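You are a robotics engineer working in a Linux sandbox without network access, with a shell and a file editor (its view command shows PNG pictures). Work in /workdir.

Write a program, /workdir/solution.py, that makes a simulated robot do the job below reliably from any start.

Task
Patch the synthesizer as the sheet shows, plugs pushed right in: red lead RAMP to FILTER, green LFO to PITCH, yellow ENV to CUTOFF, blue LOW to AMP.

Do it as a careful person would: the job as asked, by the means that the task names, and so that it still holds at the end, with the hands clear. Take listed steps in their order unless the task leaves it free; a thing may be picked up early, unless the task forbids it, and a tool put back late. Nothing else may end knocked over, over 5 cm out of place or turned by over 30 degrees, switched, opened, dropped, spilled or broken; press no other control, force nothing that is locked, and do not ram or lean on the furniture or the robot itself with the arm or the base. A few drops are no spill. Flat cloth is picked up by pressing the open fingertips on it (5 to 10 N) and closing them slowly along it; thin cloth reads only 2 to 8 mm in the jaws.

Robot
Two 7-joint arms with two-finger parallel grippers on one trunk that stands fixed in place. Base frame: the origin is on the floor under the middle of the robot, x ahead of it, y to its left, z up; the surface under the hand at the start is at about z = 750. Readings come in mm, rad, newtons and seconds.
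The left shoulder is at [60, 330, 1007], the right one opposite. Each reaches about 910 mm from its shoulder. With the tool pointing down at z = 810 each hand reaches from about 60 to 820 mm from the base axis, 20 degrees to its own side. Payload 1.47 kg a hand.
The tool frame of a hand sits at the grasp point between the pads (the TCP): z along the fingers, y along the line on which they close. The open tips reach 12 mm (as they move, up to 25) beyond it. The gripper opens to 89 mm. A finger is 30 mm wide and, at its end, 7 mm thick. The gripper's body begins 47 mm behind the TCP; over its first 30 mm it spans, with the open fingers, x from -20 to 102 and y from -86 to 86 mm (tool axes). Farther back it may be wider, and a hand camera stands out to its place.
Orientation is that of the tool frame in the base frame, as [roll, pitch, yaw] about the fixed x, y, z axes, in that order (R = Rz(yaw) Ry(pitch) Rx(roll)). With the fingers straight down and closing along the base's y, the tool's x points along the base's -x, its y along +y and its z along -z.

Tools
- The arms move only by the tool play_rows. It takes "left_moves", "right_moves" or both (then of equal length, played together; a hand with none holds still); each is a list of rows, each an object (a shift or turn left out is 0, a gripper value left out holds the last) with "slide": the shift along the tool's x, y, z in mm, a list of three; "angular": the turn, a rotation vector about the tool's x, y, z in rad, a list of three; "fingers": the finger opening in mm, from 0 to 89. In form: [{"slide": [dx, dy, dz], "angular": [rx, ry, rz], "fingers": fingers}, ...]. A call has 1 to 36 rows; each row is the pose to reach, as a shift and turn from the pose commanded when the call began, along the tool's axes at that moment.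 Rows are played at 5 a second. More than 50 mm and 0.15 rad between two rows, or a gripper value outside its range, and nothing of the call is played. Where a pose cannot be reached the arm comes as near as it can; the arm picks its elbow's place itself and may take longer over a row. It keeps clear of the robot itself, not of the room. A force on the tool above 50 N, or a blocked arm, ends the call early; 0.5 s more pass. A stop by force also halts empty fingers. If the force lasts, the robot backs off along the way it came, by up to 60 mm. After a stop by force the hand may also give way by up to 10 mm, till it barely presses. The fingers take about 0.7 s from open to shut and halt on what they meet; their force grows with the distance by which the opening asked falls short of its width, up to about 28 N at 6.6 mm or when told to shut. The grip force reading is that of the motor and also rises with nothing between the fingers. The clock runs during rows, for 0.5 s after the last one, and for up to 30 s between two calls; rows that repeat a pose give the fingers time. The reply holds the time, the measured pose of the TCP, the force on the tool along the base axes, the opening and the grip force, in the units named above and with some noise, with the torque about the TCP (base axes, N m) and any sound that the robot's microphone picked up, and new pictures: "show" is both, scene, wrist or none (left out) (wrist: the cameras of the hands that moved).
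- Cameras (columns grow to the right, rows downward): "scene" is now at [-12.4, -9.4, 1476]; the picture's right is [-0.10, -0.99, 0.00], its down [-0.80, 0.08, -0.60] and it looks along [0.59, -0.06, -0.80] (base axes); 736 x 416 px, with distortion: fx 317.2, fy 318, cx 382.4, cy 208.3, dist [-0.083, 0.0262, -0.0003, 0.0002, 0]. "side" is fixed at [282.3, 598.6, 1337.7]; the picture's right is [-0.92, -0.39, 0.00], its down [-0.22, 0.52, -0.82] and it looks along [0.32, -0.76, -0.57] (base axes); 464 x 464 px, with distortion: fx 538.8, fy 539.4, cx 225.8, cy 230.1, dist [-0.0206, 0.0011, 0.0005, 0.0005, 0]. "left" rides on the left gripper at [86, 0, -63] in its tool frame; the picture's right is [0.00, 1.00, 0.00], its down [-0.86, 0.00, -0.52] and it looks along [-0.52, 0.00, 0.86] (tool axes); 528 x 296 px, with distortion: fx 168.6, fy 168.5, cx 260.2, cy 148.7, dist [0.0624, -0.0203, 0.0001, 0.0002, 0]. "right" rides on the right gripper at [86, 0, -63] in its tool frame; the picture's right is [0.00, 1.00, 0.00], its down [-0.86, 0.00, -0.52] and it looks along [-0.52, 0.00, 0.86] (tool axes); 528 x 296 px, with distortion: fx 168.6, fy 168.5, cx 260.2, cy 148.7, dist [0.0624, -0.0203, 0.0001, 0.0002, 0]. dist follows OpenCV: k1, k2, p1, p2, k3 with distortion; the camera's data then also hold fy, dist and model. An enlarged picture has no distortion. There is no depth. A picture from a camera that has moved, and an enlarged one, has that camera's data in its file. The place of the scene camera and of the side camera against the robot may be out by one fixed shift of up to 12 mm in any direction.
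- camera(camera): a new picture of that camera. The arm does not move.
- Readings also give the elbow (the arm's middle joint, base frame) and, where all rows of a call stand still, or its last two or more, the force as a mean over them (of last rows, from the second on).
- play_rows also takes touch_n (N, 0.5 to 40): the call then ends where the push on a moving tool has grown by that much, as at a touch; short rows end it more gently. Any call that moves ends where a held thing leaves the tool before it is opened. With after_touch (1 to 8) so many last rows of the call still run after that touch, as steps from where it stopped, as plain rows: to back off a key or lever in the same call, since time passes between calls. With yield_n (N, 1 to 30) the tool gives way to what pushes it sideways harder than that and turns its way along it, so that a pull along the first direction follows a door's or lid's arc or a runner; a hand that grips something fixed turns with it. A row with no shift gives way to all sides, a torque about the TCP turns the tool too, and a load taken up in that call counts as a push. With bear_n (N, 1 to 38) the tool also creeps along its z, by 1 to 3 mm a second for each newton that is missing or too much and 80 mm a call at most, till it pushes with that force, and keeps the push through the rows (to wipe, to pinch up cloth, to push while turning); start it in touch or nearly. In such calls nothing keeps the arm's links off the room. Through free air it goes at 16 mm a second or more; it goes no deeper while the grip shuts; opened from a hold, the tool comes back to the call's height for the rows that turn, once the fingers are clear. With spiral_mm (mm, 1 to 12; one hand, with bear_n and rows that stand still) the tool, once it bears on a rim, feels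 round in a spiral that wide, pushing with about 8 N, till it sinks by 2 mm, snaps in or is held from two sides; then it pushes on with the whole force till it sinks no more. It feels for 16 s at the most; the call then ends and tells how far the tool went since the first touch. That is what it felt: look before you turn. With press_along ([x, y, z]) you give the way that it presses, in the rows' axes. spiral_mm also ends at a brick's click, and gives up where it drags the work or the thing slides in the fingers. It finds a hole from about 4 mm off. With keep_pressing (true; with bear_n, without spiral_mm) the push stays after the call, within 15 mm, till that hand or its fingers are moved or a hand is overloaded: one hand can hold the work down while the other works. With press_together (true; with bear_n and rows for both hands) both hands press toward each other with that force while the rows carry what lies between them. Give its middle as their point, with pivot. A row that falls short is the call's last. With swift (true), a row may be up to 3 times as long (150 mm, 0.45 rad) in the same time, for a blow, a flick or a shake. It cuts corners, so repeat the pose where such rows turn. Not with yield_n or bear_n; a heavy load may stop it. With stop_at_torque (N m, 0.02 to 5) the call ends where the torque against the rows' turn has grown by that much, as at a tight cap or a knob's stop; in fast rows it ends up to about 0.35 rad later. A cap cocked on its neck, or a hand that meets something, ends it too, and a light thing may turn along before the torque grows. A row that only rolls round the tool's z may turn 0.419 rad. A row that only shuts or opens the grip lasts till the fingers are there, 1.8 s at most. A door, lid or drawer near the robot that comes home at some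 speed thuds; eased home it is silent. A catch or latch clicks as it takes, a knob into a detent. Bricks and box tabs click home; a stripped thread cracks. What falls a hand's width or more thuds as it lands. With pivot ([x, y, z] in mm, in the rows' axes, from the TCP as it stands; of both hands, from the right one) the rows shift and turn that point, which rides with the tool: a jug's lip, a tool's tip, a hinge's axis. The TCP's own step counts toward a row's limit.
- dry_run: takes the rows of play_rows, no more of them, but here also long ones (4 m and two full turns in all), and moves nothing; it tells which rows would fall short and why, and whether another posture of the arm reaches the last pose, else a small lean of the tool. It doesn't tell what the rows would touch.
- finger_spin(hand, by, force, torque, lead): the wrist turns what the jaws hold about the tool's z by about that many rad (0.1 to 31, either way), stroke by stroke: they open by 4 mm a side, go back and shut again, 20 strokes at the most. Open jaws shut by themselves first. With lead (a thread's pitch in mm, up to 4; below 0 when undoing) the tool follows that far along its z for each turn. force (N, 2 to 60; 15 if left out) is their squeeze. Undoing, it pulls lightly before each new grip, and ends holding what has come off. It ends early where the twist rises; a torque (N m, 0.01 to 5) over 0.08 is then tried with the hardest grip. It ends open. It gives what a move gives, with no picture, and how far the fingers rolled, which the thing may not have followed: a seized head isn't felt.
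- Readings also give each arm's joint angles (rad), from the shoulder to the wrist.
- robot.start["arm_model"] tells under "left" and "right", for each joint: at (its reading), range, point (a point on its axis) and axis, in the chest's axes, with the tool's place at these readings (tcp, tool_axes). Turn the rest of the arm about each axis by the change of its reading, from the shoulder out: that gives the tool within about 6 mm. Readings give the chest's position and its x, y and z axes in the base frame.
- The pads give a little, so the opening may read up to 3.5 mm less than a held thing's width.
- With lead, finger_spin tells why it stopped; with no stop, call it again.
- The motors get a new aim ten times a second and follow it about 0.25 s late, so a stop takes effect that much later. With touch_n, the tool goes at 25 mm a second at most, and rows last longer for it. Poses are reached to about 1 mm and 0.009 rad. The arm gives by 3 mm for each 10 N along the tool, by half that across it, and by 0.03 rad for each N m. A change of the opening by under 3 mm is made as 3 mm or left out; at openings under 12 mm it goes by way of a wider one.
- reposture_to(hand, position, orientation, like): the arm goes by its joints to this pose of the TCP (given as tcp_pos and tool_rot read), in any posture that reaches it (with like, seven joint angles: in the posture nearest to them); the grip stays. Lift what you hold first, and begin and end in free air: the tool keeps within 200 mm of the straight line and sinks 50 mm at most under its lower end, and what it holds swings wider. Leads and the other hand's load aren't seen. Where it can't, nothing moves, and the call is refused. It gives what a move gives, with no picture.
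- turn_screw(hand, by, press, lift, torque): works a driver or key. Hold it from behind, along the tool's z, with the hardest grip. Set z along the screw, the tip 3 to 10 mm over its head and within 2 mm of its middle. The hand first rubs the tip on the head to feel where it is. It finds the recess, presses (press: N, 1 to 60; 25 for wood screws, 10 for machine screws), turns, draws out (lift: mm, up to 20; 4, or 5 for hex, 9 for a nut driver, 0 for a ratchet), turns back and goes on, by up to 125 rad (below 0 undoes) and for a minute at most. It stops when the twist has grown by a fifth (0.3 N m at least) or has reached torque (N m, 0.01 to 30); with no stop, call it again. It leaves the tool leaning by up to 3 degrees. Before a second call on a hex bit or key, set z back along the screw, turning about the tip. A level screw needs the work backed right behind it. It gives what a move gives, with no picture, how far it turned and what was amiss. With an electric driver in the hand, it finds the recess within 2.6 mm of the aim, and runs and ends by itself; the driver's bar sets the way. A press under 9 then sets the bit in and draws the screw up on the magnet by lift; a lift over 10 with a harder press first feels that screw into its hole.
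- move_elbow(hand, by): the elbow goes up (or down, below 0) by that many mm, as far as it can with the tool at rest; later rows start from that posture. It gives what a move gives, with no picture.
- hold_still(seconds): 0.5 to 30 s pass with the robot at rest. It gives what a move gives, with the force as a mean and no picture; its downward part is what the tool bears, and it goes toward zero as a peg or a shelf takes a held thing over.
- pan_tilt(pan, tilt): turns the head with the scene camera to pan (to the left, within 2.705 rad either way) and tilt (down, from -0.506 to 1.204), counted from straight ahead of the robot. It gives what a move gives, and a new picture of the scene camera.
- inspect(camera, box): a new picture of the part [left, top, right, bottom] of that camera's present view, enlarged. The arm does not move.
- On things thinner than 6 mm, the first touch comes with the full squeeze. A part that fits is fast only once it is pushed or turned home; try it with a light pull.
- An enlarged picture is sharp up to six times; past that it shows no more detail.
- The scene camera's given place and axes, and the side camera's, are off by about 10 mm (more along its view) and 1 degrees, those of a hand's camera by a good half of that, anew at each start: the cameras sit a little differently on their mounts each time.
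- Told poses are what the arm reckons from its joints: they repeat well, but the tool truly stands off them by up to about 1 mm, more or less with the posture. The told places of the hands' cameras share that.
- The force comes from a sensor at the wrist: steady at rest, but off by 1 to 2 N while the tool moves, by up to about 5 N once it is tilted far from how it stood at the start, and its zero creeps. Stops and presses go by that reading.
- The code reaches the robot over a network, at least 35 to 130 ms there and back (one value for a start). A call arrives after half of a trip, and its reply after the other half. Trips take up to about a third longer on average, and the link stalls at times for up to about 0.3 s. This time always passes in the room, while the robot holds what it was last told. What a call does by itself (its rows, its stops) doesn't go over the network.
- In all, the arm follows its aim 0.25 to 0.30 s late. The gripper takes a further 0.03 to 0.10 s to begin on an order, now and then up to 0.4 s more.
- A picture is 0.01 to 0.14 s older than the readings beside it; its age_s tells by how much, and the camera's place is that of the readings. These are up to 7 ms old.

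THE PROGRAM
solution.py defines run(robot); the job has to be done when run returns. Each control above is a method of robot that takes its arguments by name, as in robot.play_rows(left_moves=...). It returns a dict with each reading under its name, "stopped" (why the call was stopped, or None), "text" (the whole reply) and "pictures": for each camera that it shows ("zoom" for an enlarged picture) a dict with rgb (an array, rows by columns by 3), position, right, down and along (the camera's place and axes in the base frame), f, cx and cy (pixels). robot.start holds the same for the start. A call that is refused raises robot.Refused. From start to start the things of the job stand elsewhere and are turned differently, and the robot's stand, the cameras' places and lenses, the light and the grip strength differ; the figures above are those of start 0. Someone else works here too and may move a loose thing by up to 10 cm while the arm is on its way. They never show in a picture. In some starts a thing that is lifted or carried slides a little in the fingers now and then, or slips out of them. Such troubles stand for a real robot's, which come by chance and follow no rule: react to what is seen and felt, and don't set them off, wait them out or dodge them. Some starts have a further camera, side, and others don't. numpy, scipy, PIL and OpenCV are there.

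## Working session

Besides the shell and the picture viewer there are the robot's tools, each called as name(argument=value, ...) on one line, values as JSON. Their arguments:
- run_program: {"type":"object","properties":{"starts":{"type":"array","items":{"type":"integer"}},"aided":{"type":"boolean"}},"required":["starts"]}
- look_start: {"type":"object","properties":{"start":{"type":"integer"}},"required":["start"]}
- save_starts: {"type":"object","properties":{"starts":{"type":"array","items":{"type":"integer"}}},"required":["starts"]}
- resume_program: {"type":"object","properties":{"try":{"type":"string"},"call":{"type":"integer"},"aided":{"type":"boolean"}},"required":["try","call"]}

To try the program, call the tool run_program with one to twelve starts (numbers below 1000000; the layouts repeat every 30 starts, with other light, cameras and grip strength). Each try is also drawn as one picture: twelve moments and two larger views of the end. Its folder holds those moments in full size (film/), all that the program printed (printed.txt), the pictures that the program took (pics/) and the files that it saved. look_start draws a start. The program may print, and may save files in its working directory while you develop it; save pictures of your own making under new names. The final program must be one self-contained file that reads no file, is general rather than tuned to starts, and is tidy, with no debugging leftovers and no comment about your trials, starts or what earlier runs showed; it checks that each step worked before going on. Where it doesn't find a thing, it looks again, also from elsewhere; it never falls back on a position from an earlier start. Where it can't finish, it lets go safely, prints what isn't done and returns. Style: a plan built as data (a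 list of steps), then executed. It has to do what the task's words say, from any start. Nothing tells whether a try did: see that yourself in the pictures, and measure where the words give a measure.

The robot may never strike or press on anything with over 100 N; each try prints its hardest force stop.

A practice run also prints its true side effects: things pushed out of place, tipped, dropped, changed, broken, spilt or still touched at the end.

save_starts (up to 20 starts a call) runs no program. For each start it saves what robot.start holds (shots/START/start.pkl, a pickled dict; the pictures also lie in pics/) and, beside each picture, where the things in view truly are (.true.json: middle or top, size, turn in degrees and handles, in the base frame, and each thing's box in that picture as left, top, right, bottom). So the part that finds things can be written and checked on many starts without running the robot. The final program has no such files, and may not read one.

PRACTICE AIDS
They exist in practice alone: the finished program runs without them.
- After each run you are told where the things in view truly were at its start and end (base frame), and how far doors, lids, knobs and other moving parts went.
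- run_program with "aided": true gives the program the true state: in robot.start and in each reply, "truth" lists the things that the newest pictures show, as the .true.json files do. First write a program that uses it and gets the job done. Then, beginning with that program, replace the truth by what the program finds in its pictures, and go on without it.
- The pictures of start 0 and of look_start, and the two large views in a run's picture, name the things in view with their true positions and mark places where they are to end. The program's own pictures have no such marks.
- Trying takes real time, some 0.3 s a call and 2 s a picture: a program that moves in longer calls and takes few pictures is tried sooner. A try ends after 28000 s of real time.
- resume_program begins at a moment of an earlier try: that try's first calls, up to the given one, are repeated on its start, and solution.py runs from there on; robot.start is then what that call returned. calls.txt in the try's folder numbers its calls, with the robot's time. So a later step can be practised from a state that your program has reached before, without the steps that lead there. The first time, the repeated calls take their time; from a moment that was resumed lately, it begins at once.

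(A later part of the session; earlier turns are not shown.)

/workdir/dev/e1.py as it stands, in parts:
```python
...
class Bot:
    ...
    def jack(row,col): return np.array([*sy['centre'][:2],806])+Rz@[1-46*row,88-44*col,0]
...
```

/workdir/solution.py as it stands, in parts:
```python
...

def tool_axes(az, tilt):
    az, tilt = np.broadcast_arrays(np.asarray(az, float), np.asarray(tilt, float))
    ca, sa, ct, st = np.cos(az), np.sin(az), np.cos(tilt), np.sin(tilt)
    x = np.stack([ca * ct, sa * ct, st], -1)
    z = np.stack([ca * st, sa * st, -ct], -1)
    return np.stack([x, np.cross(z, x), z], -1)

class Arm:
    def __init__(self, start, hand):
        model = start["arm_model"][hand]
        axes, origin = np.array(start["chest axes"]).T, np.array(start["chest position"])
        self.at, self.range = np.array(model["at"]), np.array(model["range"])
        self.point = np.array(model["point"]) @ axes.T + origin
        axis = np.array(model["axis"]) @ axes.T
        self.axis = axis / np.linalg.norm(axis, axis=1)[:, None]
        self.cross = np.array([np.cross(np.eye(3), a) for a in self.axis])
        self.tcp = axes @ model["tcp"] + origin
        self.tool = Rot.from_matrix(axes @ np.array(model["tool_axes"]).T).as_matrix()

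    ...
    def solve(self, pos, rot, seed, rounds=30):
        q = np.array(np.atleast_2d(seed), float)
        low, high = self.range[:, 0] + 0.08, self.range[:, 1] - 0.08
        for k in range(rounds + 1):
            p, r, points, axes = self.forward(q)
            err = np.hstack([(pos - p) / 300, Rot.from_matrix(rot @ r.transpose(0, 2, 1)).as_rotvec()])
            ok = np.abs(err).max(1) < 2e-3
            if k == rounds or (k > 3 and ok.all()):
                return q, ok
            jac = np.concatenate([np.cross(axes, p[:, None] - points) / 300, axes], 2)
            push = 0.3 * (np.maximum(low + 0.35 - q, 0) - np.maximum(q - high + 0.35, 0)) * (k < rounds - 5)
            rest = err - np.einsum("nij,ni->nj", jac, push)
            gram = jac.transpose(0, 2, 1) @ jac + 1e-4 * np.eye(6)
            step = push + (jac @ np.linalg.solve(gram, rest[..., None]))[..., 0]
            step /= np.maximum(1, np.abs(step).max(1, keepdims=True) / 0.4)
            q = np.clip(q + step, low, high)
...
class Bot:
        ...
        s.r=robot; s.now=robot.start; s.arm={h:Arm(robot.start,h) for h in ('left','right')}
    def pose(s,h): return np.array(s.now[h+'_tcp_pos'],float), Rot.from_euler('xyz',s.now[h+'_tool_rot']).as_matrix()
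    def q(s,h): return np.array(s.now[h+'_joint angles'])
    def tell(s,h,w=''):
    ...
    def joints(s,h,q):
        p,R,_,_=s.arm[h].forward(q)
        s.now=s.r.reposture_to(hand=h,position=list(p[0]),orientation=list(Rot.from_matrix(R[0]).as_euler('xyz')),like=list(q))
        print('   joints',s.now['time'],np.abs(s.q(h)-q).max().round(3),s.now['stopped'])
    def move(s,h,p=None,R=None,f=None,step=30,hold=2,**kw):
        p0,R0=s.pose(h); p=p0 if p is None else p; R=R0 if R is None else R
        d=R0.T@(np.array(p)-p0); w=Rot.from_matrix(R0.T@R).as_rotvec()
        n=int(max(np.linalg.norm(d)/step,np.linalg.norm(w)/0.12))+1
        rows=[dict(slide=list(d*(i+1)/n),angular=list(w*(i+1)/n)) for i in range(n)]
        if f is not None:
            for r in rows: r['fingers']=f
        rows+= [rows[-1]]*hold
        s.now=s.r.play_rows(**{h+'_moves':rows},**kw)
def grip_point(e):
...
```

View /workdir/tmp/m.png

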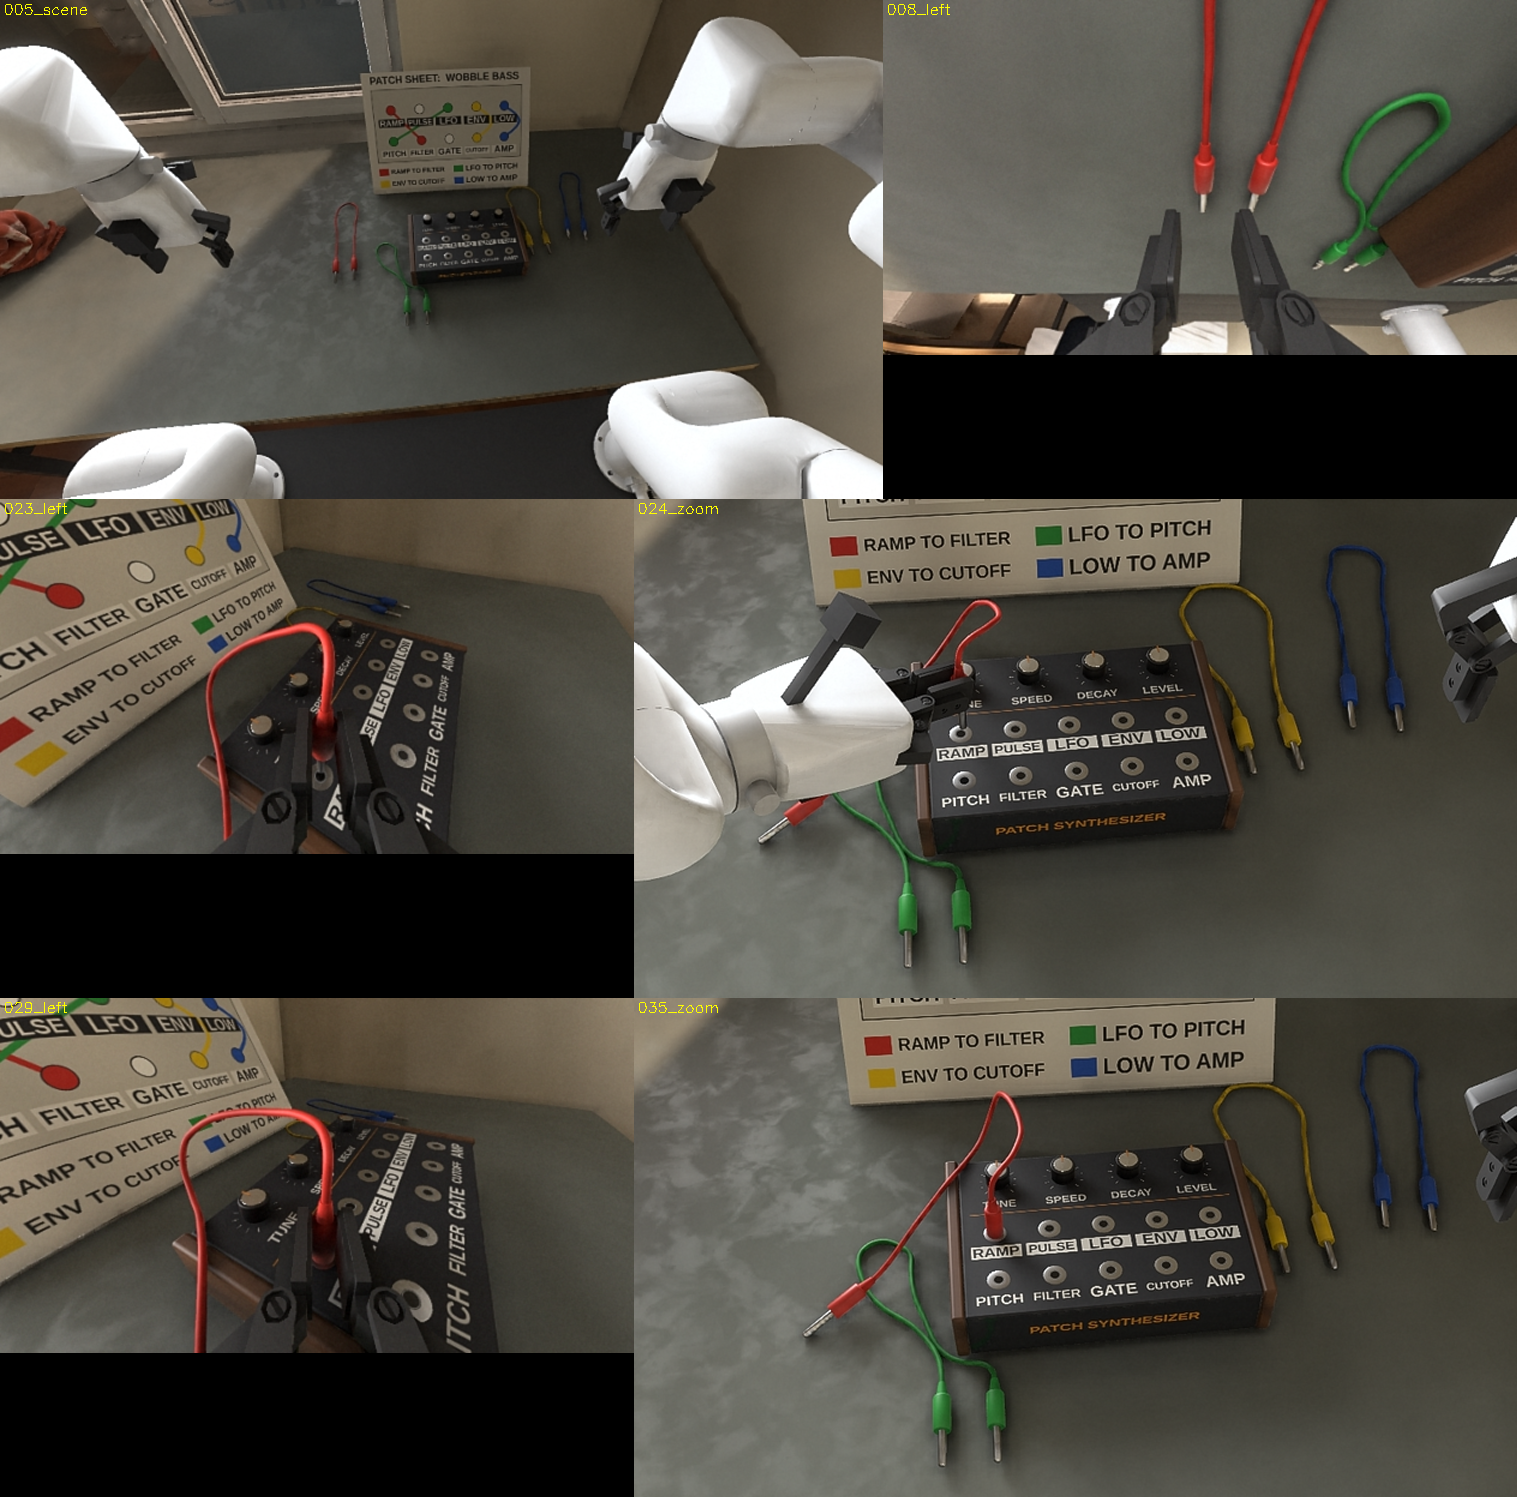

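```bash
cd /workdir; for f in 023_left 024_zoom 005_scene; do cat runs/005_start0/pics/$f.json | tr -d ' \n'; echo; done; cat runs/003_start0/pics/005_right.json | tr -d ' \n'; echo;  cat runs/003_start0/pics/006_zoom.json | tr -d ' \n'; echo; grep -n inspect runs/003_start0/solution.py; python3 - <<'E'
import pickle,json,numpy as np,glob
for n in range(30):
    s=pickle.load(open(f'shots/{n}/start.pkl','rb'))
    T={}
    for f in glob.glob(f'shots/{n}/pics/*.true.json'):
        for t in json.load(open(f))['things']: T[(t['name'],tuple(t['centre']))]=t
    sy=[t for t in T.values() if t['name']=='patch synthesizer']
    print(n,sy and (sy[0]['centre'],sy[0]['yaw']),np.round(s['head pan, tilt'],2),np.round(s['left_tcp_pos']),np.round(s['right_tcp_pos']),np.round(s['chest position']), set(t['name'] for t in T.values() if 'plug' not in t['name'] and 'synth' not in t['name'] and 'lead' not in t['name']))
E
```

```text
{"position":[494.9,47.2,971.5],"right":[-0.8667,-0.4989,-0.0001],"down":[-0.3597,0.6248,-0.6929],"along":[0.3458,-0.6005,-0.721],"f":168.6,"cx":260.2,"cy":148.7,"fy":168.5,"dist":[0.0624,-0.0203,0.0001,0.0002,0],"model":"radial","age_s":0.037}
{"position":[-12.4,-9.4,1476.0],"right":[-0.1048,-0.9945,0.0],"down":[-0.7972,0.084,-0.5979],"along":[0.5946,-0.0627,-0.8016],"f":868.6,"cx":346.5,"cy":216.9,"age_s":0.036}
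{"position":[-12.4,-9.4,1476.0],"right":[-0.1048,-0.9945,0.0],"down":[-0.7972,0.084,-0.5979],"along":[0.5946,-0.0627,-0.8016],"f":317.2,"cx":382.4,"cy":208.3,"fy":318.0,"dist":[-0.083,0.0262,-0.0003,0.0002,0],"model":"radial","age_s":0.046}
{"position":[434.5,-90.9,962.3],"right":[-0.0002,1.0,-0.0003],"down":[0.8565,0.0003,0.5161],"along":[0.5161,-0.0001,-0.8565],"f":168.6,"cx":260.2,"cy":148.7,"fy":168.5,"dist":[0.0624,-0.0203,0.0001,0.0002,0],"model":"radial","age_s":0.045}
{"position":[434.5,-91.0,962.4],"right":[-0.0002,1.0,-0.0003],"down":[0.8565,0.0003,0.5161],"along":[0.5161,-0.0001,-0.8565],"f":317.9,"cx":255.5,"cy":218.4,"age_s":0.025}
25:    keep(robot.inspect(camera='scene',box=[300,150,480,280]))
28:    keep(robot.inspect(camera='right',box=[140,30,390,190]))
32:    keep(robot.inspect(camera='left',box=[200,40,320,140]))
0 ([525.0, -92.0, 779.0], -90.0) [-0.1   0.93] [ 383.   84. 1061.] [ 457. -304. 1048.] [  -0.   -0. 1007.] set()
1 ([539.0, -139.0, 779.0], -88.0) [-0.11  0.94] [459.  62. 990.] [ 401. -232. 1048.] [  -0.   -0. 1007.] set()
2 [] [0.05 0.91] [ 404.  226. 1032.] [ 425. -183. 1050.] [  -0.    0. 1007.] set()
3 ([608.0, -25.0, 779.0], -94.0) [-0.42  0.82] [ 428.  174. 1010.] [ 427. -178. 1048.] [   0.   -0. 1007.] set()
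4 ([549.0, 20.0, 779.0], -97.0) [0.11 0.97] [ 402.  230. 1045.] [ 445. -129. 1054.] [   0.    0. 1007.] set()
5 ([672.0, 19.0, 779.0], -97.0) [-0.11  0.88] [ 429.  247. 1100.] [ 378. -106. 1085.] [   0.    0. 1007.] set()
6 ([608.0, 10.0, 779.0], -91.0) [-0.07  0.92] [ 407.  220. 1091.] [ 437. -155. 1059.] [  -0.   -0. 1007.] set()
7 ([570.0, -23.0, 779.0], -87.0) [0.12 0.96] [ 435.  158. 1070.] [ 406. -222. 1084.] [   0.   -0. 1007.] set()
8 ([531.0, -76.0, 779.0], -88.0) [-0.06  0.9 ] [ 376.  109. 1067.] [ 420. -195. 1076.] [  -0.   -0. 1007.] set()
9 ([597.0, 75.0, 779.0], -93.0) [0.29 0.95] [ 422.  189. 1011.] [ 435. -156. 1044.] [  -0.    0. 1007.] set()
10 ([575.0, -25.0, 779.0], -92.0) [0.03 0.9 ] [ 359.  156. 1116.] [ 413. -210. 1072.] [   0.    0. 1007.] set()
11 ([626.0, -35.0, 779.0], -93.0) [0.11 0.89] [ 447.  118. 1048.] [ 414. -207. 1028.] [   0.    0. 1007.] set()
12 ([554.0, -72.0, 779.0], -93.0) [-0.26  0.96] [ 450.  106. 1050.] [ 383. -258. 1054.] [   0.    0. 1007.] set()
13 ([503.0, -82.0, 779.0], -87.0) [-0.13  0.92] [ 434.  162. 1029.] [ 422. -268. 1027.] [  -0.   -0. 1007.] set()
14 ([613.0, 28.0, 779.0], -89.0) [0.17 0.92] [ 357.  161. 1115.] [ 446. -123. 1050.] [  -0.    0. 1007.] set()
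15 [] [0.05 0.88] [ 373.  118. 1104.] [ 358. -159. 1102.] [  -0.    0. 1007.] set()
16 ([632.0, -28.0, 779.0], -82.0) [-0.22  0.78] [ 452.  666. 1060.] [ 577. -318. 1019.] [  -0.   -0. 1007.] set()
17 ([684.0, -76.0, 779.0], -89.0) [-0.17  0.89] [ 447.  120. 1011.] [ 408. -220. 1031.] [  -0.   -0. 1007.] set()
18 ([608.0, 13.0, 779.0], -92.0) [0.09 0.89] [ 370.  128. 1093.] [ 376. -109. 1105.] [   0.   -0. 1007.] set()
19 ([538.0, -81.0, 779.0], -98.0) [-0.18  0.96] [ 434.  159. 1052.] [ 562. -304. 1019.] [   0.    0. 1007.] set()
20 ([532.0, -41.0, 779.0], -91.0) [0.08 0.95] [ 441.  142. 1045.] [ 419. -197. 1016.] [   0.   -0. 1007.] set()
21 ([652.0, 20.0, 779.0], -90.0) [-0.07  0.87] [ 437.  153. 1038.] [ 424. -186. 1050.] [  -0.   -0. 1007.] set()
22 ([542.0, -25.0, 779.0], -94.0) [0.02 0.86] [ 368.  134. 1106.] [ 427. -179. 1013.] [  -0.   -0. 1007.] set()
23 ([618.0, -135.0, 779.0], -92.0) [-0.11  0.91] [ 384.   74. 1117.] [ 425. -261. 1012.] [  -0.    0. 1007.] set()
24 [] [-0.12  0.94] [ 445.  126. 1055.] [ 411. -340. 1064.] [   0.    0. 1007.] set()
25 ([634.0, 64.0, 779.0], -90.0) [0.14 0.89] [ 392.  246. 1052.] [ 450. -107. 1023.] [  -0.   -0. 1007.] set()
26 [] [-0.03  0.95] [ 418.  198. 1070.] [ 437. -252. 1092.] [   0.    0. 1007.] set()
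27 ([561.0, -78.0, 779.0], -82.0) [-0.06  0.92] [ 365.  142. 1087.] [ 418. -198. 1038.] [  -0.    0. 1007.] set()
28 ([628.0, -37.0, 779.0], -89.0) [-0.09  0.88] [ 441.  140. 1066.] [ 364. -145. 1117.] [   0.    0. 1007.] set()
29 ([687.0, -37.0, 779.0], -94.0) [-0.03  0.86] [ 368.  133. 1116.] [ 428. -176. 1056.] [   0.    0. 1007.] set()
```

```bash
cd /workdir; python3 - <<'E'
import cv2,numpy as np
ims=[]
for n in [3,6,11,13,14,16,17,18,20,21,27,28]:
    im=cv2.imread(f'shots/{n}/pics/000_scene.png'); im=cv2.resize(im,None,fx=.8,fy=.8,interpolation=cv2.INTER_AREA); cv2.putText(im,str(n),(5,20),0,.7,(0,255,255),2); ims.append(im)
cv2.imwrite('tmp/m.png',np.vstack([np.hstack(ims[i:i+3]) for i in range(0,12,3)]))
E
```

```text
(no output)
```

View /workdir/tmp/m.png

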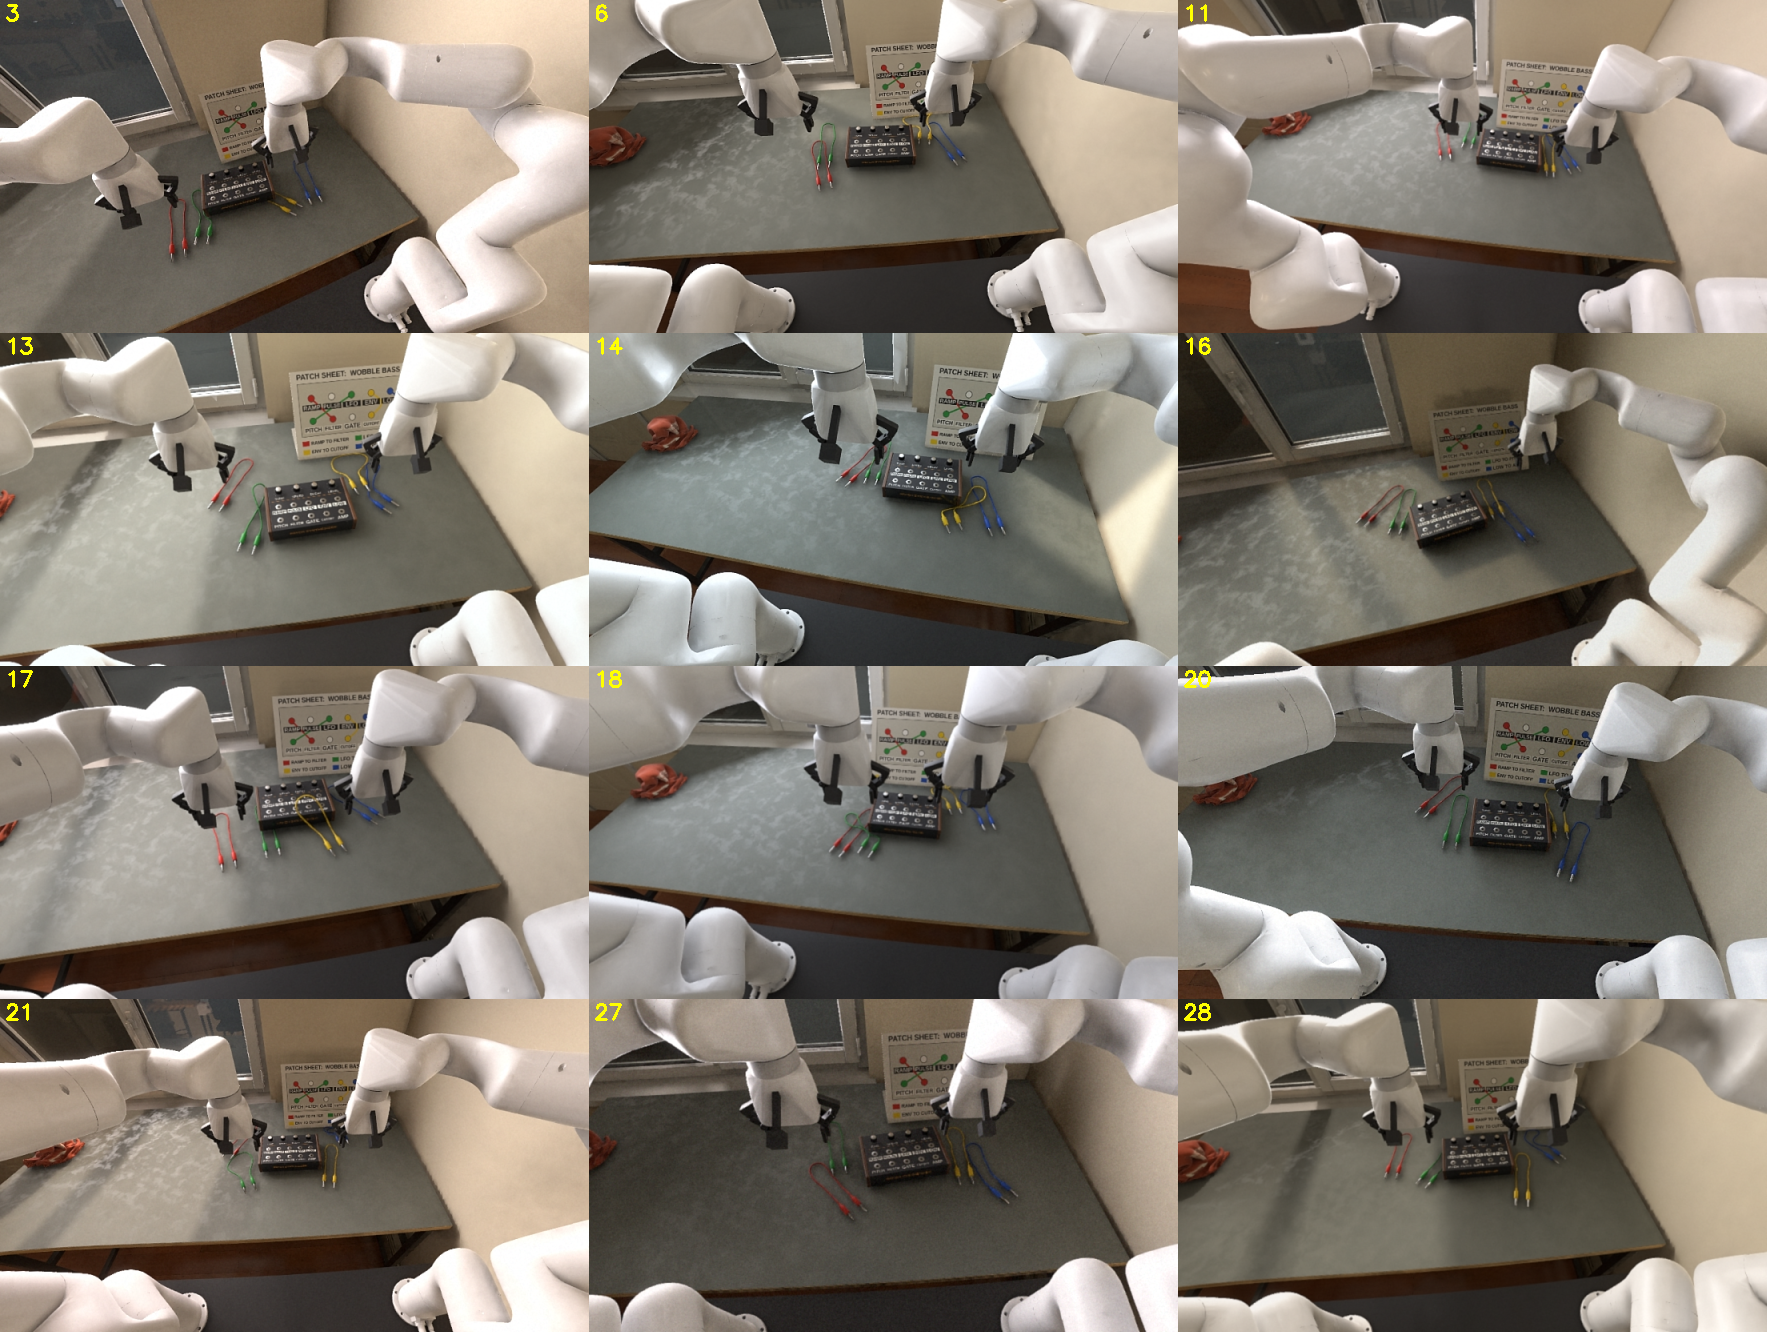

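```bash
mkdir -p /workdir/src; cd /workdir/src; cat > a_head.py <<'E'
"""Patch the synthesizer: each plug is taken across its barrel, turned upright and pushed into its jack.

Lengths are in mm, angles in rad, forces in N. The panel frame has its origin in the LFO jack,
x away from the player, y to the player's left and z up.
"""
from collections import namedtuple
from itertools import product

import cv2
import numpy as np
from scipy.ndimage import map_coordinates
from scipy.optimize import least_squares
from scipy.spatial.transform import Rotation as Rot

PATCH = [("red", "RAMP", "FILTER"), ("green", "LFO", "PITCH"), ("yellow", "ENV", "CUTOFF"), ("blue", "LOW", "AMP")]

# The synthesizer and its leads.
ROWS = [("RAMP", "PULSE", "LFO", "ENV", "LOW"), ("PITCH", "FILTER", "GATE", "CUTOFF", "AMP")]
JACKS = {name: np.array([-46.0 * i, 88.0 - 44.0 * j, 0.0]) for i, row in enumerate(ROWS) for j, name in enumerate(row)}
TABLE_Z, CASE_HEIGHT = 750.0, 56.0
CASE_FRONT, CASE_BACK, CASE_SIDE, CHEEK_Y = -84.0, 86.0, 129.0, 124.0
KNOBS = [(57.0, y) for y in (-84.0, -28.0, 28.0, 84.0)]
PIN, BARREL, BOOT, RADIUS, CORD = 30.0, 31.0, 12.0, 7.0, 380.0

SIDES = {"left": 1, "right": -1}
UP = np.array([0.0, 0.0, 1.0])
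DEG = np.pi / 180

Box = namedtuple("Box", "centre axes half")
Plug = namedtuple("Plug", "shoulder tail")  # where the pin meets the barrel, and the unit vector toward the cord


class Trouble(Exception):
    """A step did not go as planned; it may be tried again after a fresh look."""


# ---------------------------------------------------------------- geometry

def unit(v):
    return v / np.maximum(np.linalg.norm(v, axis=-1, keepdims=True), 1e-9)


def dist(a, b):
    return np.linalg.norm(np.asarray(a) - b, axis=-1)


def wrap(angle):
    return (angle + np.pi) % (2 * np.pi) - np.pi


def heading(azimuth, slope=0.0):
    return np.array([np.cos(azimuth) * np.cos(slope), np.sin(azimuth) * np.cos(slope), np.sin(slope)])


def azimuth_of(v):
    return np.arctan2(v[1], v[0])


def turn(vector):
    return Rot.from_rotvec(vector).as_matrix()


def tool_axes(azimuth, tilt):
    """Fingers swung from straight down toward the azimuth by tilt, with the camera ahead of or above them."""
    x, z = heading(azimuth, tilt), heading(azimuth, tilt - np.pi / 2)
    return np.stack([x, np.cross(z, x), z], 1)


def box_between(low, high, origin=np.zeros(3), axes=np.eye(3)):
    low, high = np.array(low, float), np.array(high, float)
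    return Box(origin + axes @ (low + high) / 2, axes, (high - low) / 2)


def rod(a, b, radius):
    along = unit(b - a)
    across = unit(np.cross(along, UP if abs(along[2]) < 0.9 else [0.0, 1.0, 0.0]))
    return Box((a + b) / 2, np.stack([along, across, np.cross(along, across)], 1),
               np.array([dist(a, b) / 2, radius, radius]))


def gaps(points, boxes):
    """For each point a lower bound of its distance to the boxes; below zero inside of one."""
    points = np.asarray(points, np.float32)
    flat = points.reshape(-1, 3).T
    gap = np.full(flat.shape[1], 1e3, np.float32)
    for centre, axes, half in boxes:
        local = np.abs(axes.T.astype(np.float32) @ flat - (centre @ axes).astype(np.float32)[:, None])
        gap = np.minimum(gap, (local - half.astype(np.float32)[:, None]).max(0))
    return gap.reshape(points.shape[:-1])


def skin(near, far, step):
    """Points on the solid between two rectangles, each given as (x0, x1, y0, y1, z)."""
    near, far = np.array(near, float), np.array(far, float)
    size = np.maximum(near[[1, 3]] - near[[0, 2]], far[[1, 3]] - far[[0, 2]])
    counts = np.ceil(np.append(size, np.abs(far - near).max()) / step).astype(int) + 1
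    grid = np.array(list(product(*(np.linspace(0, 1, n) for n in counts))))
    u, v, w = grid[((grid == 0) | (grid == 1)).any(1)].T
    x0, x1, y0, y1, z = near[:, None] + (far - near)[:, None] * w
    return np.stack([x0 + (x1 - x0) * u, y0 + (y1 - y0) * v, z], 1)


PAD_HALF, PAD_END = 16.0, 24.5
PALM = np.vstack([skin((-22, 22, -51, 51, -47), (-38, 38, -51, 51, -160), 17),
                  skin((-57, -33, -17, 17, -80), (-57, -33, -17, 17, -121), 14),
                  skin((85, 95, -14, 14, -64), (70, 108, -14, 14, -86), 14),
                  skin((70, 108, -14, 14, -86), (30, 75, -14, 14, -122), 14)])


def hull(opening):
    """Points on the hand, in the tool frame, for openings of up to 40."""
    y = opening / 2
    finger = np.vstack([skin((-PAD_HALF, PAD_HALF, y, y + 7, PAD_END), (-PAD_HALF, PAD_HALF, y, y + 12, 17), 8),
                        skin((-PAD_HALF, PAD_HALF, y, y + 12, 17), (-PAD_HALF, PAD_HALF, y, y + 14, -22), 13),
                        skin((-12, 12, y, y + 14, -22), (-12, 12, y + 30, y + 52, -42), 12),
                        skin((-12, 12, y + 30, y + 52, -42), (-12, 12, y + 30, y + 52, -54), 12)])
    return np.vstack([finger, finger * [1, -1, 1], PALM])


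def placed(points, pos, rot):
    """Points of the tool frame in the base frame, for one pose or many."""
    return np.asarray(pos)[..., None, :] + points @ np.swapaxes(rot, -1, -2)


def plug_in_hand(lean, depth, start):
    """A plug between the pads, in the tool frame.

    Its tail is turned by lean from the camera's side toward the wrist. The pads begin at start
    behind its shoulder and reach past its axis by depth.
    """
    tail = np.array([np.cos(lean), 0.0, -np.sin(lean)])
    past = np.sign(np.cos(lean)) * np.array([np.sin(lean), 0.0, np.cos(lean)])
    corners = np.array([[-PAD_HALF, 0.0, PAD_END], [PAD_HALF, 0.0, PAD_END]])
    return Plug(((corners @ tail).min() - start) * tail + ((corners @ past).max() - depth) * past, tail)


def pose_for(held, plug, across):
    """The tool pose that puts a plug held as `held` onto `plug`, with the tool's y toward `across`."""
    def frame(tail, y):
        y = unit(y - tail * (y @ tail))
        return np.stack([tail, y, np.cross(tail, y)], 1)
    rot = frame(plug.tail, across) @ frame(held.tail, np.array([0.0, 1.0, 0.0])).T
    return plug.shoulder - rot @ held.shoulder, rot

E
cat > b_arm.py <<'E'

# ---------------------------------------------------------------- arms

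class Arm:
    """Kinematics of one arm, for many postures at once."""

    SEEDS = np.array([[-1.3, -0.4, -1.0, 0.9, -2.9, 0.4, -2.9], [1.3, 1.0, 1.0, 2.5, 2.9, 1.8, 2.9]])
    STRAIGHT_ELBOW, LINK_RADIUS = 2.72, np.repeat([65.0, 62.0, 46.0], 5)

    def __init__(self, start, side):
        model = start["arm_model"][side]
        axes, origin = np.array(start["chest axes"]).T, np.array(start["chest position"])
        self.at = np.array(model["at"])
        self.low, self.high = np.array(model["range"]).T
        self.high[3] = min(self.high[3], self.STRAIGHT_ELBOW + 0.1)
        self.point = np.array(model["point"]) @ axes.T + origin
        self.axis = unit(np.array(model["axis"]) @ axes.T)
        self.tcp = axes @ model["tcp"] + origin
        self.tool = Rot.from_matrix(axes @ np.array(model["tool_axes"]).T).as_matrix()
        self.random = np.random.default_rng(0)

    def forward(self, q):
        """The tool's position and axes, and each joint's point and axis."""
        q = np.atleast_2d(q) - self.at
        rot, shift = np.tile(np.eye(3), (len(q), 1, 1)), np.zeros((len(q), 3))
        points, axes = np.empty((len(q), 7, 3)), np.empty((len(q), 7, 3))
        for i, (point, axis) in enumerate(zip(self.point, self.axis)):
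            points[:, i], axes[:, i] = rot @ point + shift, rot @ axis
            k, a = np.cross(np.eye(3), axis), q[:, i, None, None]
            rot = rot @ (np.eye(3) + np.sin(a) * k + (1 - np.cos(a)) * (k @ k))
            shift = points[:, i] - rot @ point
        return rot @ self.tcp + shift, rot @ self.tool, points, axes

    def links(self, points):
        """Centres of the balls, of LINK_RADIUS, that cover the arm."""
        chain, t = points[:, [1, 3, 4, 6], None], np.linspace(0, 1, 5)[:, None]
        return (chain[:, :-1] * (1 - t) + chain[:, 1:] * t).reshape(len(points), -1, 3)

    def solve(self, pos, rot, seeds, rounds):
        """Damped least squares from each seed, shunning the joint limits; also tells which ones arrived."""
        q, low, high = np.array(seeds, float), self.low + 0.12, self.high - 0.12
        for k in range(rounds + 1):
            p, r, points, axes = self.forward(q)
            error = np.hstack([(pos - p) / 300, Rot.from_matrix(rot @ r.transpose(0, 2, 1)).as_rotvec()])
            if k == rounds:
                return q, np.abs(error).max(1) < 3e-3
            jac = np.concatenate([np.cross(axes, p[:, None] - points) / 300, axes], 2)
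            push = 0.3 * (np.maximum(low + 0.35 - q, 0) - np.maximum(q - high + 0.35, 0)) * (k < rounds - 4)
            rest = error - np.einsum("nij,ni->nj", jac, push)
            gram = jac.transpose(0, 2, 1) @ jac + 1e-4 * np.eye(6)
            step = push + (jac @ np.linalg.solve(gram, rest[..., None]))[..., 0]
            q = np.clip(q + step / np.maximum(1, np.abs(step).max(1, keepdims=True) / 0.4), low, high)

    def strain(self, q):
        """A cost for joints near their limits, a swung-out elbow and a wrist bent the wrong way."""
        room = np.minimum(q - self.low, self.high - q)
        return (4 * np.maximum(0.4 - room, 0).sum(-1) + 0.5 * np.abs(q[..., 2]) ** 2
                + 4 * np.maximum(0.35 - q[..., 5], 0))

    def postures(self, chains, now, tries):
        """Postures along chains of poses, from `now` and random seeds: the chain's index and its postures."""
        pos = np.array([[p for p, _ in chain] for chain in chains])
        rot = np.array([[r for _, r in chain] for chain in chains])
        index = np.repeat(np.arange(len(chains)), tries + 1)
        q = self.random.uniform(*self.SEEDS, (len(index), 7))
        q[::tries + 1] = now
        q, ok = self.solve(pos[index, -1], rot[index, -1], q, 28)
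        index, path = index[ok], q[ok, None]
        for k in range(pos.shape[1] - 2, -1, -1):
            if not len(index):
                return index, np.empty((0, pos.shape[1], 7))
            q, ok = self.solve(pos[index, k], rot[index, k], path[:, 0], 12)
            ok &= np.abs(q - path[:, 0]).max(1) < 0.5 + dist(pos[index, k], pos[index, k + 1]) / 250
            index, path = index[ok], np.concatenate([q[:, None], path], 1)[ok]
        return index, path


class Hand:
    """One hand of the robot: its readings and its moves."""

    COARSE = hull(40)[::3]

    def __init__(self, link, side):
        self.link, self.side, self.sign = link, side, SIDES[side]
        self.arm = Arm(link.robot.start, side)
        self.held = None

    def read(self, name):
        return np.array(self.link.now[f"{self.side}_{name}"], float)

    @property
    def pose(self):
        return self.read("tcp_pos"), Rot.from_euler("xyz", self.read("tool_rot")).as_matrix()

    @property
    def joints(self):
        return self.read("joint angles")

    def boxes(self):
        """The room that this arm takes up."""
        pos, rot, points, _ = self.arm.forward(self.joints)
        chain = points[0, [1, 3, 4, 6]]
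        return [rod(a, b, 55.0) for a, b in zip(chain, chain[1:])] + [
            box_between((-45, -65, -160), (105, 65, 25), pos[0], rot[0])]

    def play(self, rows, **options):
        """Play rows; tell whether the call was stopped."""
        return bool(self.link.call("play_rows", **{f"{self.side}_moves": rows}, **options)["stopped"])

    def follow(self, poses, step=30.0, fingers=None, touch=None):
        """Go through poses along straight lines; tell whether something stopped the hand on the way."""
        goals, (pos, rot) = [], self.pose
        for p, r in poses:
            swing = Rot.from_matrix(r @ rot.T).as_rotvec()
            n = int(max(dist(p, pos) / step, np.linalg.norm(swing) / 0.1)) + 1
            goals += [(pos + (p - pos) * k / n, turn(swing * k / n) @ rot) for k in range(1, n + 1)]
            pos, rot = p, r
        for first in range(0, len(goals), 35):
            pos, rot = self.pose
            rows = [{"slide": (rot.T @ (p - pos)).tolist(), "angular": Rot.from_matrix(rot.T @ r).as_rotvec().tolist()}
                    for p, r in goals[first:first + 35]]
            if fingers is not None:
                rows[0]["fingers"] = fingers
            if self.play(rows + rows[-1:], **({"touch_n": touch} if touch else {})):
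                return True
        return False

    def slide(self, pos, rot=None, **options):
        return self.follow([(pos, self.pose[1] if rot is None else rot)], **options)

    def shift(self, by, **options):
        return self.slide(self.pose[0] + by, **options)

    def grip(self, opening):
        self.play([{"fingers": opening}] * 4)
        return float(self.read("opening"))

    def swing(self, q):
        """Go by the joints to a posture."""
        pos, rot, _, _ = self.arm.forward(q)
        reply = self.link.call("reposture_to", hand=self.side, position=pos[0].tolist(), like=q.tolist(),
                               orientation=Rot.from_matrix(rot[0]).as_euler("xyz").tolist())
        if reply["stopped"] or dist(self.pose[0], pos[0]) > 15:
            raise Trouble(f"the {self.side} arm was stopped on its way")

    def room(self, q, boxes, points=None):
        """How far arm and hand stay from the boxes, for postures in an array of any shape."""
        pos, rot, joints, _ = self.arm.forward(q.reshape(-1, 7))
        gap = (gaps(self.arm.links(joints), boxes) - self.arm.LINK_RADIUS).min(1)
        if points is not None:
            gap = np.minimum(gap, gaps(placed(points, pos, rot), boxes).min(1))
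        return gap.reshape(q.shape[:-1])

    def line_cost(self, a, b, boxes, extra):
        """The cost of straight joint moves from postures a to postures b; 100 and more where they hit something."""
        a, b = np.broadcast_arrays(np.atleast_2d(a), np.atleast_2d(b))
        t = np.linspace(0, 1, 12)[1:, None]
        q = a[:, None] * (1 - t) + b[:, None] * t
        gap = self.room(q, boxes, self.COARSE).min(1)
        cost = 0.5 * np.linalg.norm(b - a, axis=1) + np.maximum(35 - gap, 0) / 10 + 100 * (gap < 5)
        if extra is not None:
            pos, rot, _, _ = self.arm.forward(q.reshape(-1, 7))
            cost += extra(pos, rot).reshape(q.shape[:2]).max(1)
        return cost

    def route(self, goals, costs, boxes, extra=None):
        """The best of the goal postures, and the way there: straight, or by one posture in between."""
        if not len(goals):
            raise Trouble(f"the {self.side} hand cannot reach its goal")
        now = self.joints
        near = np.argsort(costs + 0.5 * np.linalg.norm(goals - now, axis=1))[:60]
        total = costs[near] + self.line_cost(now, goals[near], boxes, extra)
        best, way = near[total.argmin()], []
        if total.min() > costs[near[0]] + 0.5 * np.linalg.norm(goals[near[0]] - now) + 1:
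            random = self.arm.random
            pick = random.choice(np.append(near[:8], best), 240)
            via = now + (goals[pick] - now) * random.uniform(0.2, 0.8, (240, 1)) + random.normal(0, 0.3, (240, 7))
            via = np.clip(via, self.arm.low + 0.15, self.arm.high - 0.15)
            around = (costs[pick] + self.line_cost(now, via, boxes, extra)
                      + self.line_cost(via, goals[pick], boxes, extra) + 0.3)
            if around.min() < total.min():
                best, way, total = pick[around.argmin()], [via[around.argmin()]], around
        if total.min() >= 100:
            raise Trouble(f"the {self.side} arm has no free way to its goal")
        return best, way + [goals[best]]

    def reach(self, chains, costs, boxes, tries=10):
        """Postures that follow chains of poses with the arm in the clear: chain index, postures and cost."""
        if not len(chains):
            return np.empty(0, int), np.empty((0, 1, 7)), np.empty(0)
        index, path = self.arm.postures(chains, self.joints, tries)
        if not len(index):
            return index, path, np.empty(0)
        gap = self.room(path, boxes).min(1)
        cost = np.asarray(costs, float)[index] + self.arm.strain(path).max(1) + np.maximum(30 - gap, 0) / 15
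        return index[gap > 0], path[gap > 0], cost[gap > 0]

    def travel(self, chains, costs, boxes, extra=None, tries=10):
        """Go to the first pose of the best chain of poses; give its index and its postures."""
        index, path, cost = self.reach(chains, costs, boxes, tries)
        best, way = self.route(path[:, 0], cost, boxes, extra)
        for q in way:
            self.swing(q)
        return index[best], path[best]


class Link:
    """The robot and its latest readings."""

    def __init__(self, robot):
        self.robot, self.now = robot, dict(robot.start)

    def call(self, name, **arguments):
        try:
            reply = getattr(self.robot, name)(**arguments)
        except self.robot.Refused as refusal:
            raise Trouble(f"{name} was refused: {refusal}") from None
        self.now.update(reply)
        return reply

E
cat > c_view.py <<'E'

# ---------------------------------------------------------------- cameras

def camera_frame(picture):
    axes = np.array([picture["right"], picture["down"], picture["along"]], float).T
    return np.array(picture["position"], float), Rot.from_matrix(axes).as_matrix()


class View:
    """An enlarged picture, free of distortion, with the camera that took it."""

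    def __init__(self, camera, picture):
        self.camera, self.rgb = camera, np.asarray(picture["rgb"])
        self.told = camera_frame(picture)
        self.f, self.middle = picture["f"], np.array([picture["cx"], picture["cy"]], float)
        self.size = np.array(self.rgb.shape[1::-1])

    def frame(self, fix=None):
        """The camera's place and axes, with the error of its mounting taken out."""
        fix = self.camera.fix if fix is None else fix
        pos, axes = self.told
        return pos + axes @ fix[:3], axes @ turn(fix[3:])

    def project(self, points, fix=None):
        pos, axes = self.frame(fix)
        local = (points - pos) @ axes
        return self.middle + self.f * local[..., :2] / np.maximum(local[..., 2:], 1.0)

    def scale(self, points):
        """Pixels for each mm at these points."""
        pos, axes = self.frame()
        return self.f / np.maximum((points - pos) @ axes[:, 2], 1.0)

    def on_level(self, pixels, z):
        """Where the rays through these pixels meet the height z."""
        pos, axes = self.frame()
        flat = (np.asarray(pixels, float) - self.middle) / self.f
        rays = np.concatenate([flat, np.ones_like(flat[..., :1])], -1) @ axes.T
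        return pos + rays * ((z - pos[2]) / np.minimum(rays[..., 2:], -1e-3))

    def shows(self, pixels, margin=0):
        return ((pixels >= margin) & (pixels <= self.size - 1 - margin)).all(-1)

    def sample(self, image, points):
        """The image's values at a grid of points; zero outside of it."""
        return cv2.remap(image, self.project(points).astype(np.float32), None, cv2.INTER_LINEAR)


class Camera:
    """The scene camera or a hand's camera; `fix` is the error of its mounting, as a shift and a turn."""

    def __init__(self, link, name, picture, hand=None):
        self.link, self.name, self.hand, self.lens = link, name, hand, picture
        self.fix = np.zeros(6)
        self.doubt = np.repeat([4.0, 0.007] if hand else [8.0, 0.012], 3)
        pos, axes = camera_frame(picture)
        tcp, rot = hand.pose if hand else (np.zeros(3), np.eye(3))
        self.mount = rot.T @ (pos - tcp), rot.T @ axes

    def look(self, points=None):
        """A picture enlarged onto these points, or of all that the camera sees."""
        size = np.array(self.lens["rgb"].shape[1::-1], float)
        low, high = np.zeros(2), size
        if points is not None:
            tcp, rot = self.hand.pose if self.hand else (np.zeros(3), np.eye(3))
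            local = (points - tcp - rot @ self.mount[0]) @ rot @ self.mount[1]
            flat = np.clip(local[:, :2] / np.maximum(local[:, 2:], 1.0), -1.6, 1.6)
            k1, k2 = self.lens.get("dist", (0, 0))[:2]
            r2 = (flat ** 2).sum(1, keepdims=True)
            pixels = flat * (1 + k1 * r2 + k2 * r2 ** 2) * self.lens["f"] + [self.lens["cx"], self.lens["cy"]]
            span = size * np.clip((np.ptp(pixels, axis=0) / size).max(), 1 / 6, 1)
            low = np.clip((pixels.min(0) + pixels.max(0) - span) / 2, 0, size - span)
            high = low + span
        box = [int(round(v)) for v in (*low, *high)]
        return View(self, self.link.call("inspect", camera=self.name, box=box)["pictures"]["zoom"])

    def aim(self, target, distance, rot):
        """The tool pose with these axes from which a hand's camera looks straight at the target."""
        return target - rot @ (self.mount[0] + distance * self.mount[1][:, 2]), rot


def around(point, x, y=None, z=0.0):
    return point + np.array(list(product((-x, x), (-(y or x), y or x), (-z, z))))

E
cat > t_survey.py <<'E'

import pickle
def run(robot):
    link=Link(robot); hands={s:Hand(link,s) for s in SIDES}; log=[]
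    pic=link.call('pan_tilt',pan=0.0,tilt=0.9)['pictures']['scene']
    cams={s:Camera(link,s,robot.start['pictures'][s],hands[s]) for s in SIDES}; cams['scene']=Camera(link,'scene',pic)
    def look(tag,c,pts):
        v=cams[c].look(pts); log.append(dict(tag=tag,cam=c,pic=link.now['pictures']['zoom'],truth=link.now['truth'],pose=hands[c].pose if c in hands else None)); return link.now['truth']
    room=[box_between((200,-2000,0),(2000,2000,TABLE_Z))]+[rod(np.array([60.,s*330,600]),np.array([60.,s*330,900]),70) for s in (1,-1)][:0]
    def park(h,boxes):
        ch=[[(np.array([240.,h.sign*y,z]),tool_axes(a*DEG*h.sign,0))] for y in (340,) for z in (960,) for a in (0,)]
        h.travel(ch,np.zeros(len(ch)),boxes,tries=30); print('park',h.joints,link.now['time'])
    for h in hands.values():
        h.grip(30); park(h,[box_between((200,-2000,0),(2000,2000,TABLE_Z+120))])
    T=look('first','scene',around(np.array([560,0,780.]),300,520))
    sy=[t for t in T if t['name']=='patch synthesizer'][0]; yaw=(sy['yaw']+90)*DEG; A=turn(UP*yaw); O=np.array([*sy['centre'][:2],806.])
    panel=around(np.zeros(3),95,140)@A.T+O
    look('panel','scene',panel)
    boxes=room+[box_between((-90,-130,-56),(90,130,20),O,A),box_between((250,-450,-56),(400,150,250),O,A),box_between((-2000,-900,-800),(2000,-530,1500),O,A)]
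    for s,h in hands.items():
        other=hands['left' if s=='right' else 'right']
        for azs,tilts in (((-75,-60,-45),(70,60)),((-90,-60,-30),(5,15,25)),((45,30,15),(60,50))):
            opts=list(product(enumerate(azs),enumerate(tilts)))
            ch=[[cams[s].aim(O+A@[-20,0,0],250,tool_axes(yaw+h.sign*a*DEG,t*DEG))] for (_,a),(_,t) in opts]
            i,_=h.travel(ch,[.5*(i+j) for (i,_),(j,_) in opts],boxes+other.boxes()); print(s,opts[i],h.joints,link.now['time'])
            look('cal',s,panel)
        for c in (('red','green') if s=='left' else ('yellow','blue')):
            ps=[t for t in T if t['name']==c+' plug']
            if not ps: continue
            t=ps[0]; u=heading((t['yaw']-90)*DEG); P=Plug(np.array(t['centre'])-6.5*u,u); mid=P.shoulder+6*u
            look('plug '+c,'scene',around(mid,70))
            n=np.cross(UP,u); ch=[]
            for lean in (15,0,-15,180,195):
                p,r=pose_for(plug_in_hand(lean*DEG,6,5),P,-n if lean<90 else n)
                ch.append([(p+120*UP+35*n,r),(p+120*UP-35*n,r),(p+14*UP,r)])
            try: i,_=h.travel(ch,np.arange(len(ch))*1.5,boxes+other.boxes())
            except Trouble as e: print(c,e); continue
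            look('plug '+c,s,around(mid,60)); h.slide(*ch[i][1]); look('plug '+c,s,around(mid,60))
            st=h.slide(ch[i][2][0]+30*UP,touch=4); look('near '+c,s,around(mid,45)); print(c,i,st,dist(h.pose[0],ch[i][2][0]+30*UP)); h.shift(100*UP)
        park(h,boxes+other.boxes())
    pickle.dump(log,open('log.pkl','wb'))
E
cat a_head.py b_arm.py c_view.py t_survey.py > ../solution.py; cd ..; python3 - <<'E'
import pickle,time,numpy as np
from solution import *
class R:
    start=pickle.load(open('shots/16/start.pkl','rb'))
link=Link(R); 
for s in SIDES:
    h=Hand(link,s); t=time.time()
    ch=[[(np.array([240.,h.sign*340,960]),tool_axes(0,0))]]
    b=[box_between((200,-2000,0),(2000,2000,TABLE_Z+120))]
    i,p,c=h.reach(ch,[0],b,30); print(h.route(p[:,0],c,b),h.joints,time.time()-t, h.arm.forward(p[c.argmin(),0])[2][0].round())
print(len(hull(30)))
u=heading(0.2);P=Plug(np.array([500,0,757.]),u);n=np.cross(UP,u)
for lean in (15,0,-15,180,195):
    p,r=pose_for(plug_in_hand(lean*DEG,6,5),P,-n if lean<90 else n); print(lean,p.round(1),r[:,2].round(2),r[:,0].round(2),placed(hull(30),p,r)[:,2].min())
E
```

```text
(np.int64(0), [array([-1.59380954, -1.01824172,  0.78058529,  2.5982265 , -2.49198561,
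       -1.4336618 ,  1.9232811 ])]) [-0.463  0.133 -0.267  1.621  0.035  1.395  2.407] 0.015828371047973633 [[  60.  330. 1007.]
 [  60.  330. 1007.]
 [  66.   81. 1161.]
 [ 102.  101. 1192.]
 [ 266.  411. 1207.]
 [ 266.  411. 1207.]
 [ 240.  340. 1110.]]
(np.int64(0), [array([-1.59482515, -1.01875067,  0.78037579,  2.59886894, -2.4921918 ,
       -1.4338419 ,  1.92263721])]) [ 1.99  -0.73  -1.527  1.682 -0.728  1.517 -2.613] 0.01329493522644043 [[  60. -330. 1007.]
 [  60. -330. 1007.]
 [  66.  -81. 1161.]
 [ 102. -101. 1192.]
 [ 266. -411. 1207.]
 [ 266. -411. 1207.]
 [ 240. -340. 1110.]]
616
15 [526.3   5.3 778.8] [-0.25 -0.05 -0.97] [ 0.95  0.19 -0.26] 751.0
0 [520.6   4.2 775.5] [ 0.  0. -1.] [0.98 0.2  0.  ] 751.0
-15 [513.8   2.8 778.8] [ 0.25  0.05 -0.97] [0.95 0.19 0.26] 751.0
180 [520.6   4.2 775.5] [-0. -0. -1.] [-0.98 -0.2   0.  ] 751.0
195 [513.8   2.8 778.8] [ 0.25  0.05 -0.97] [-0.95 -0.19 -0.26] 751.0
```

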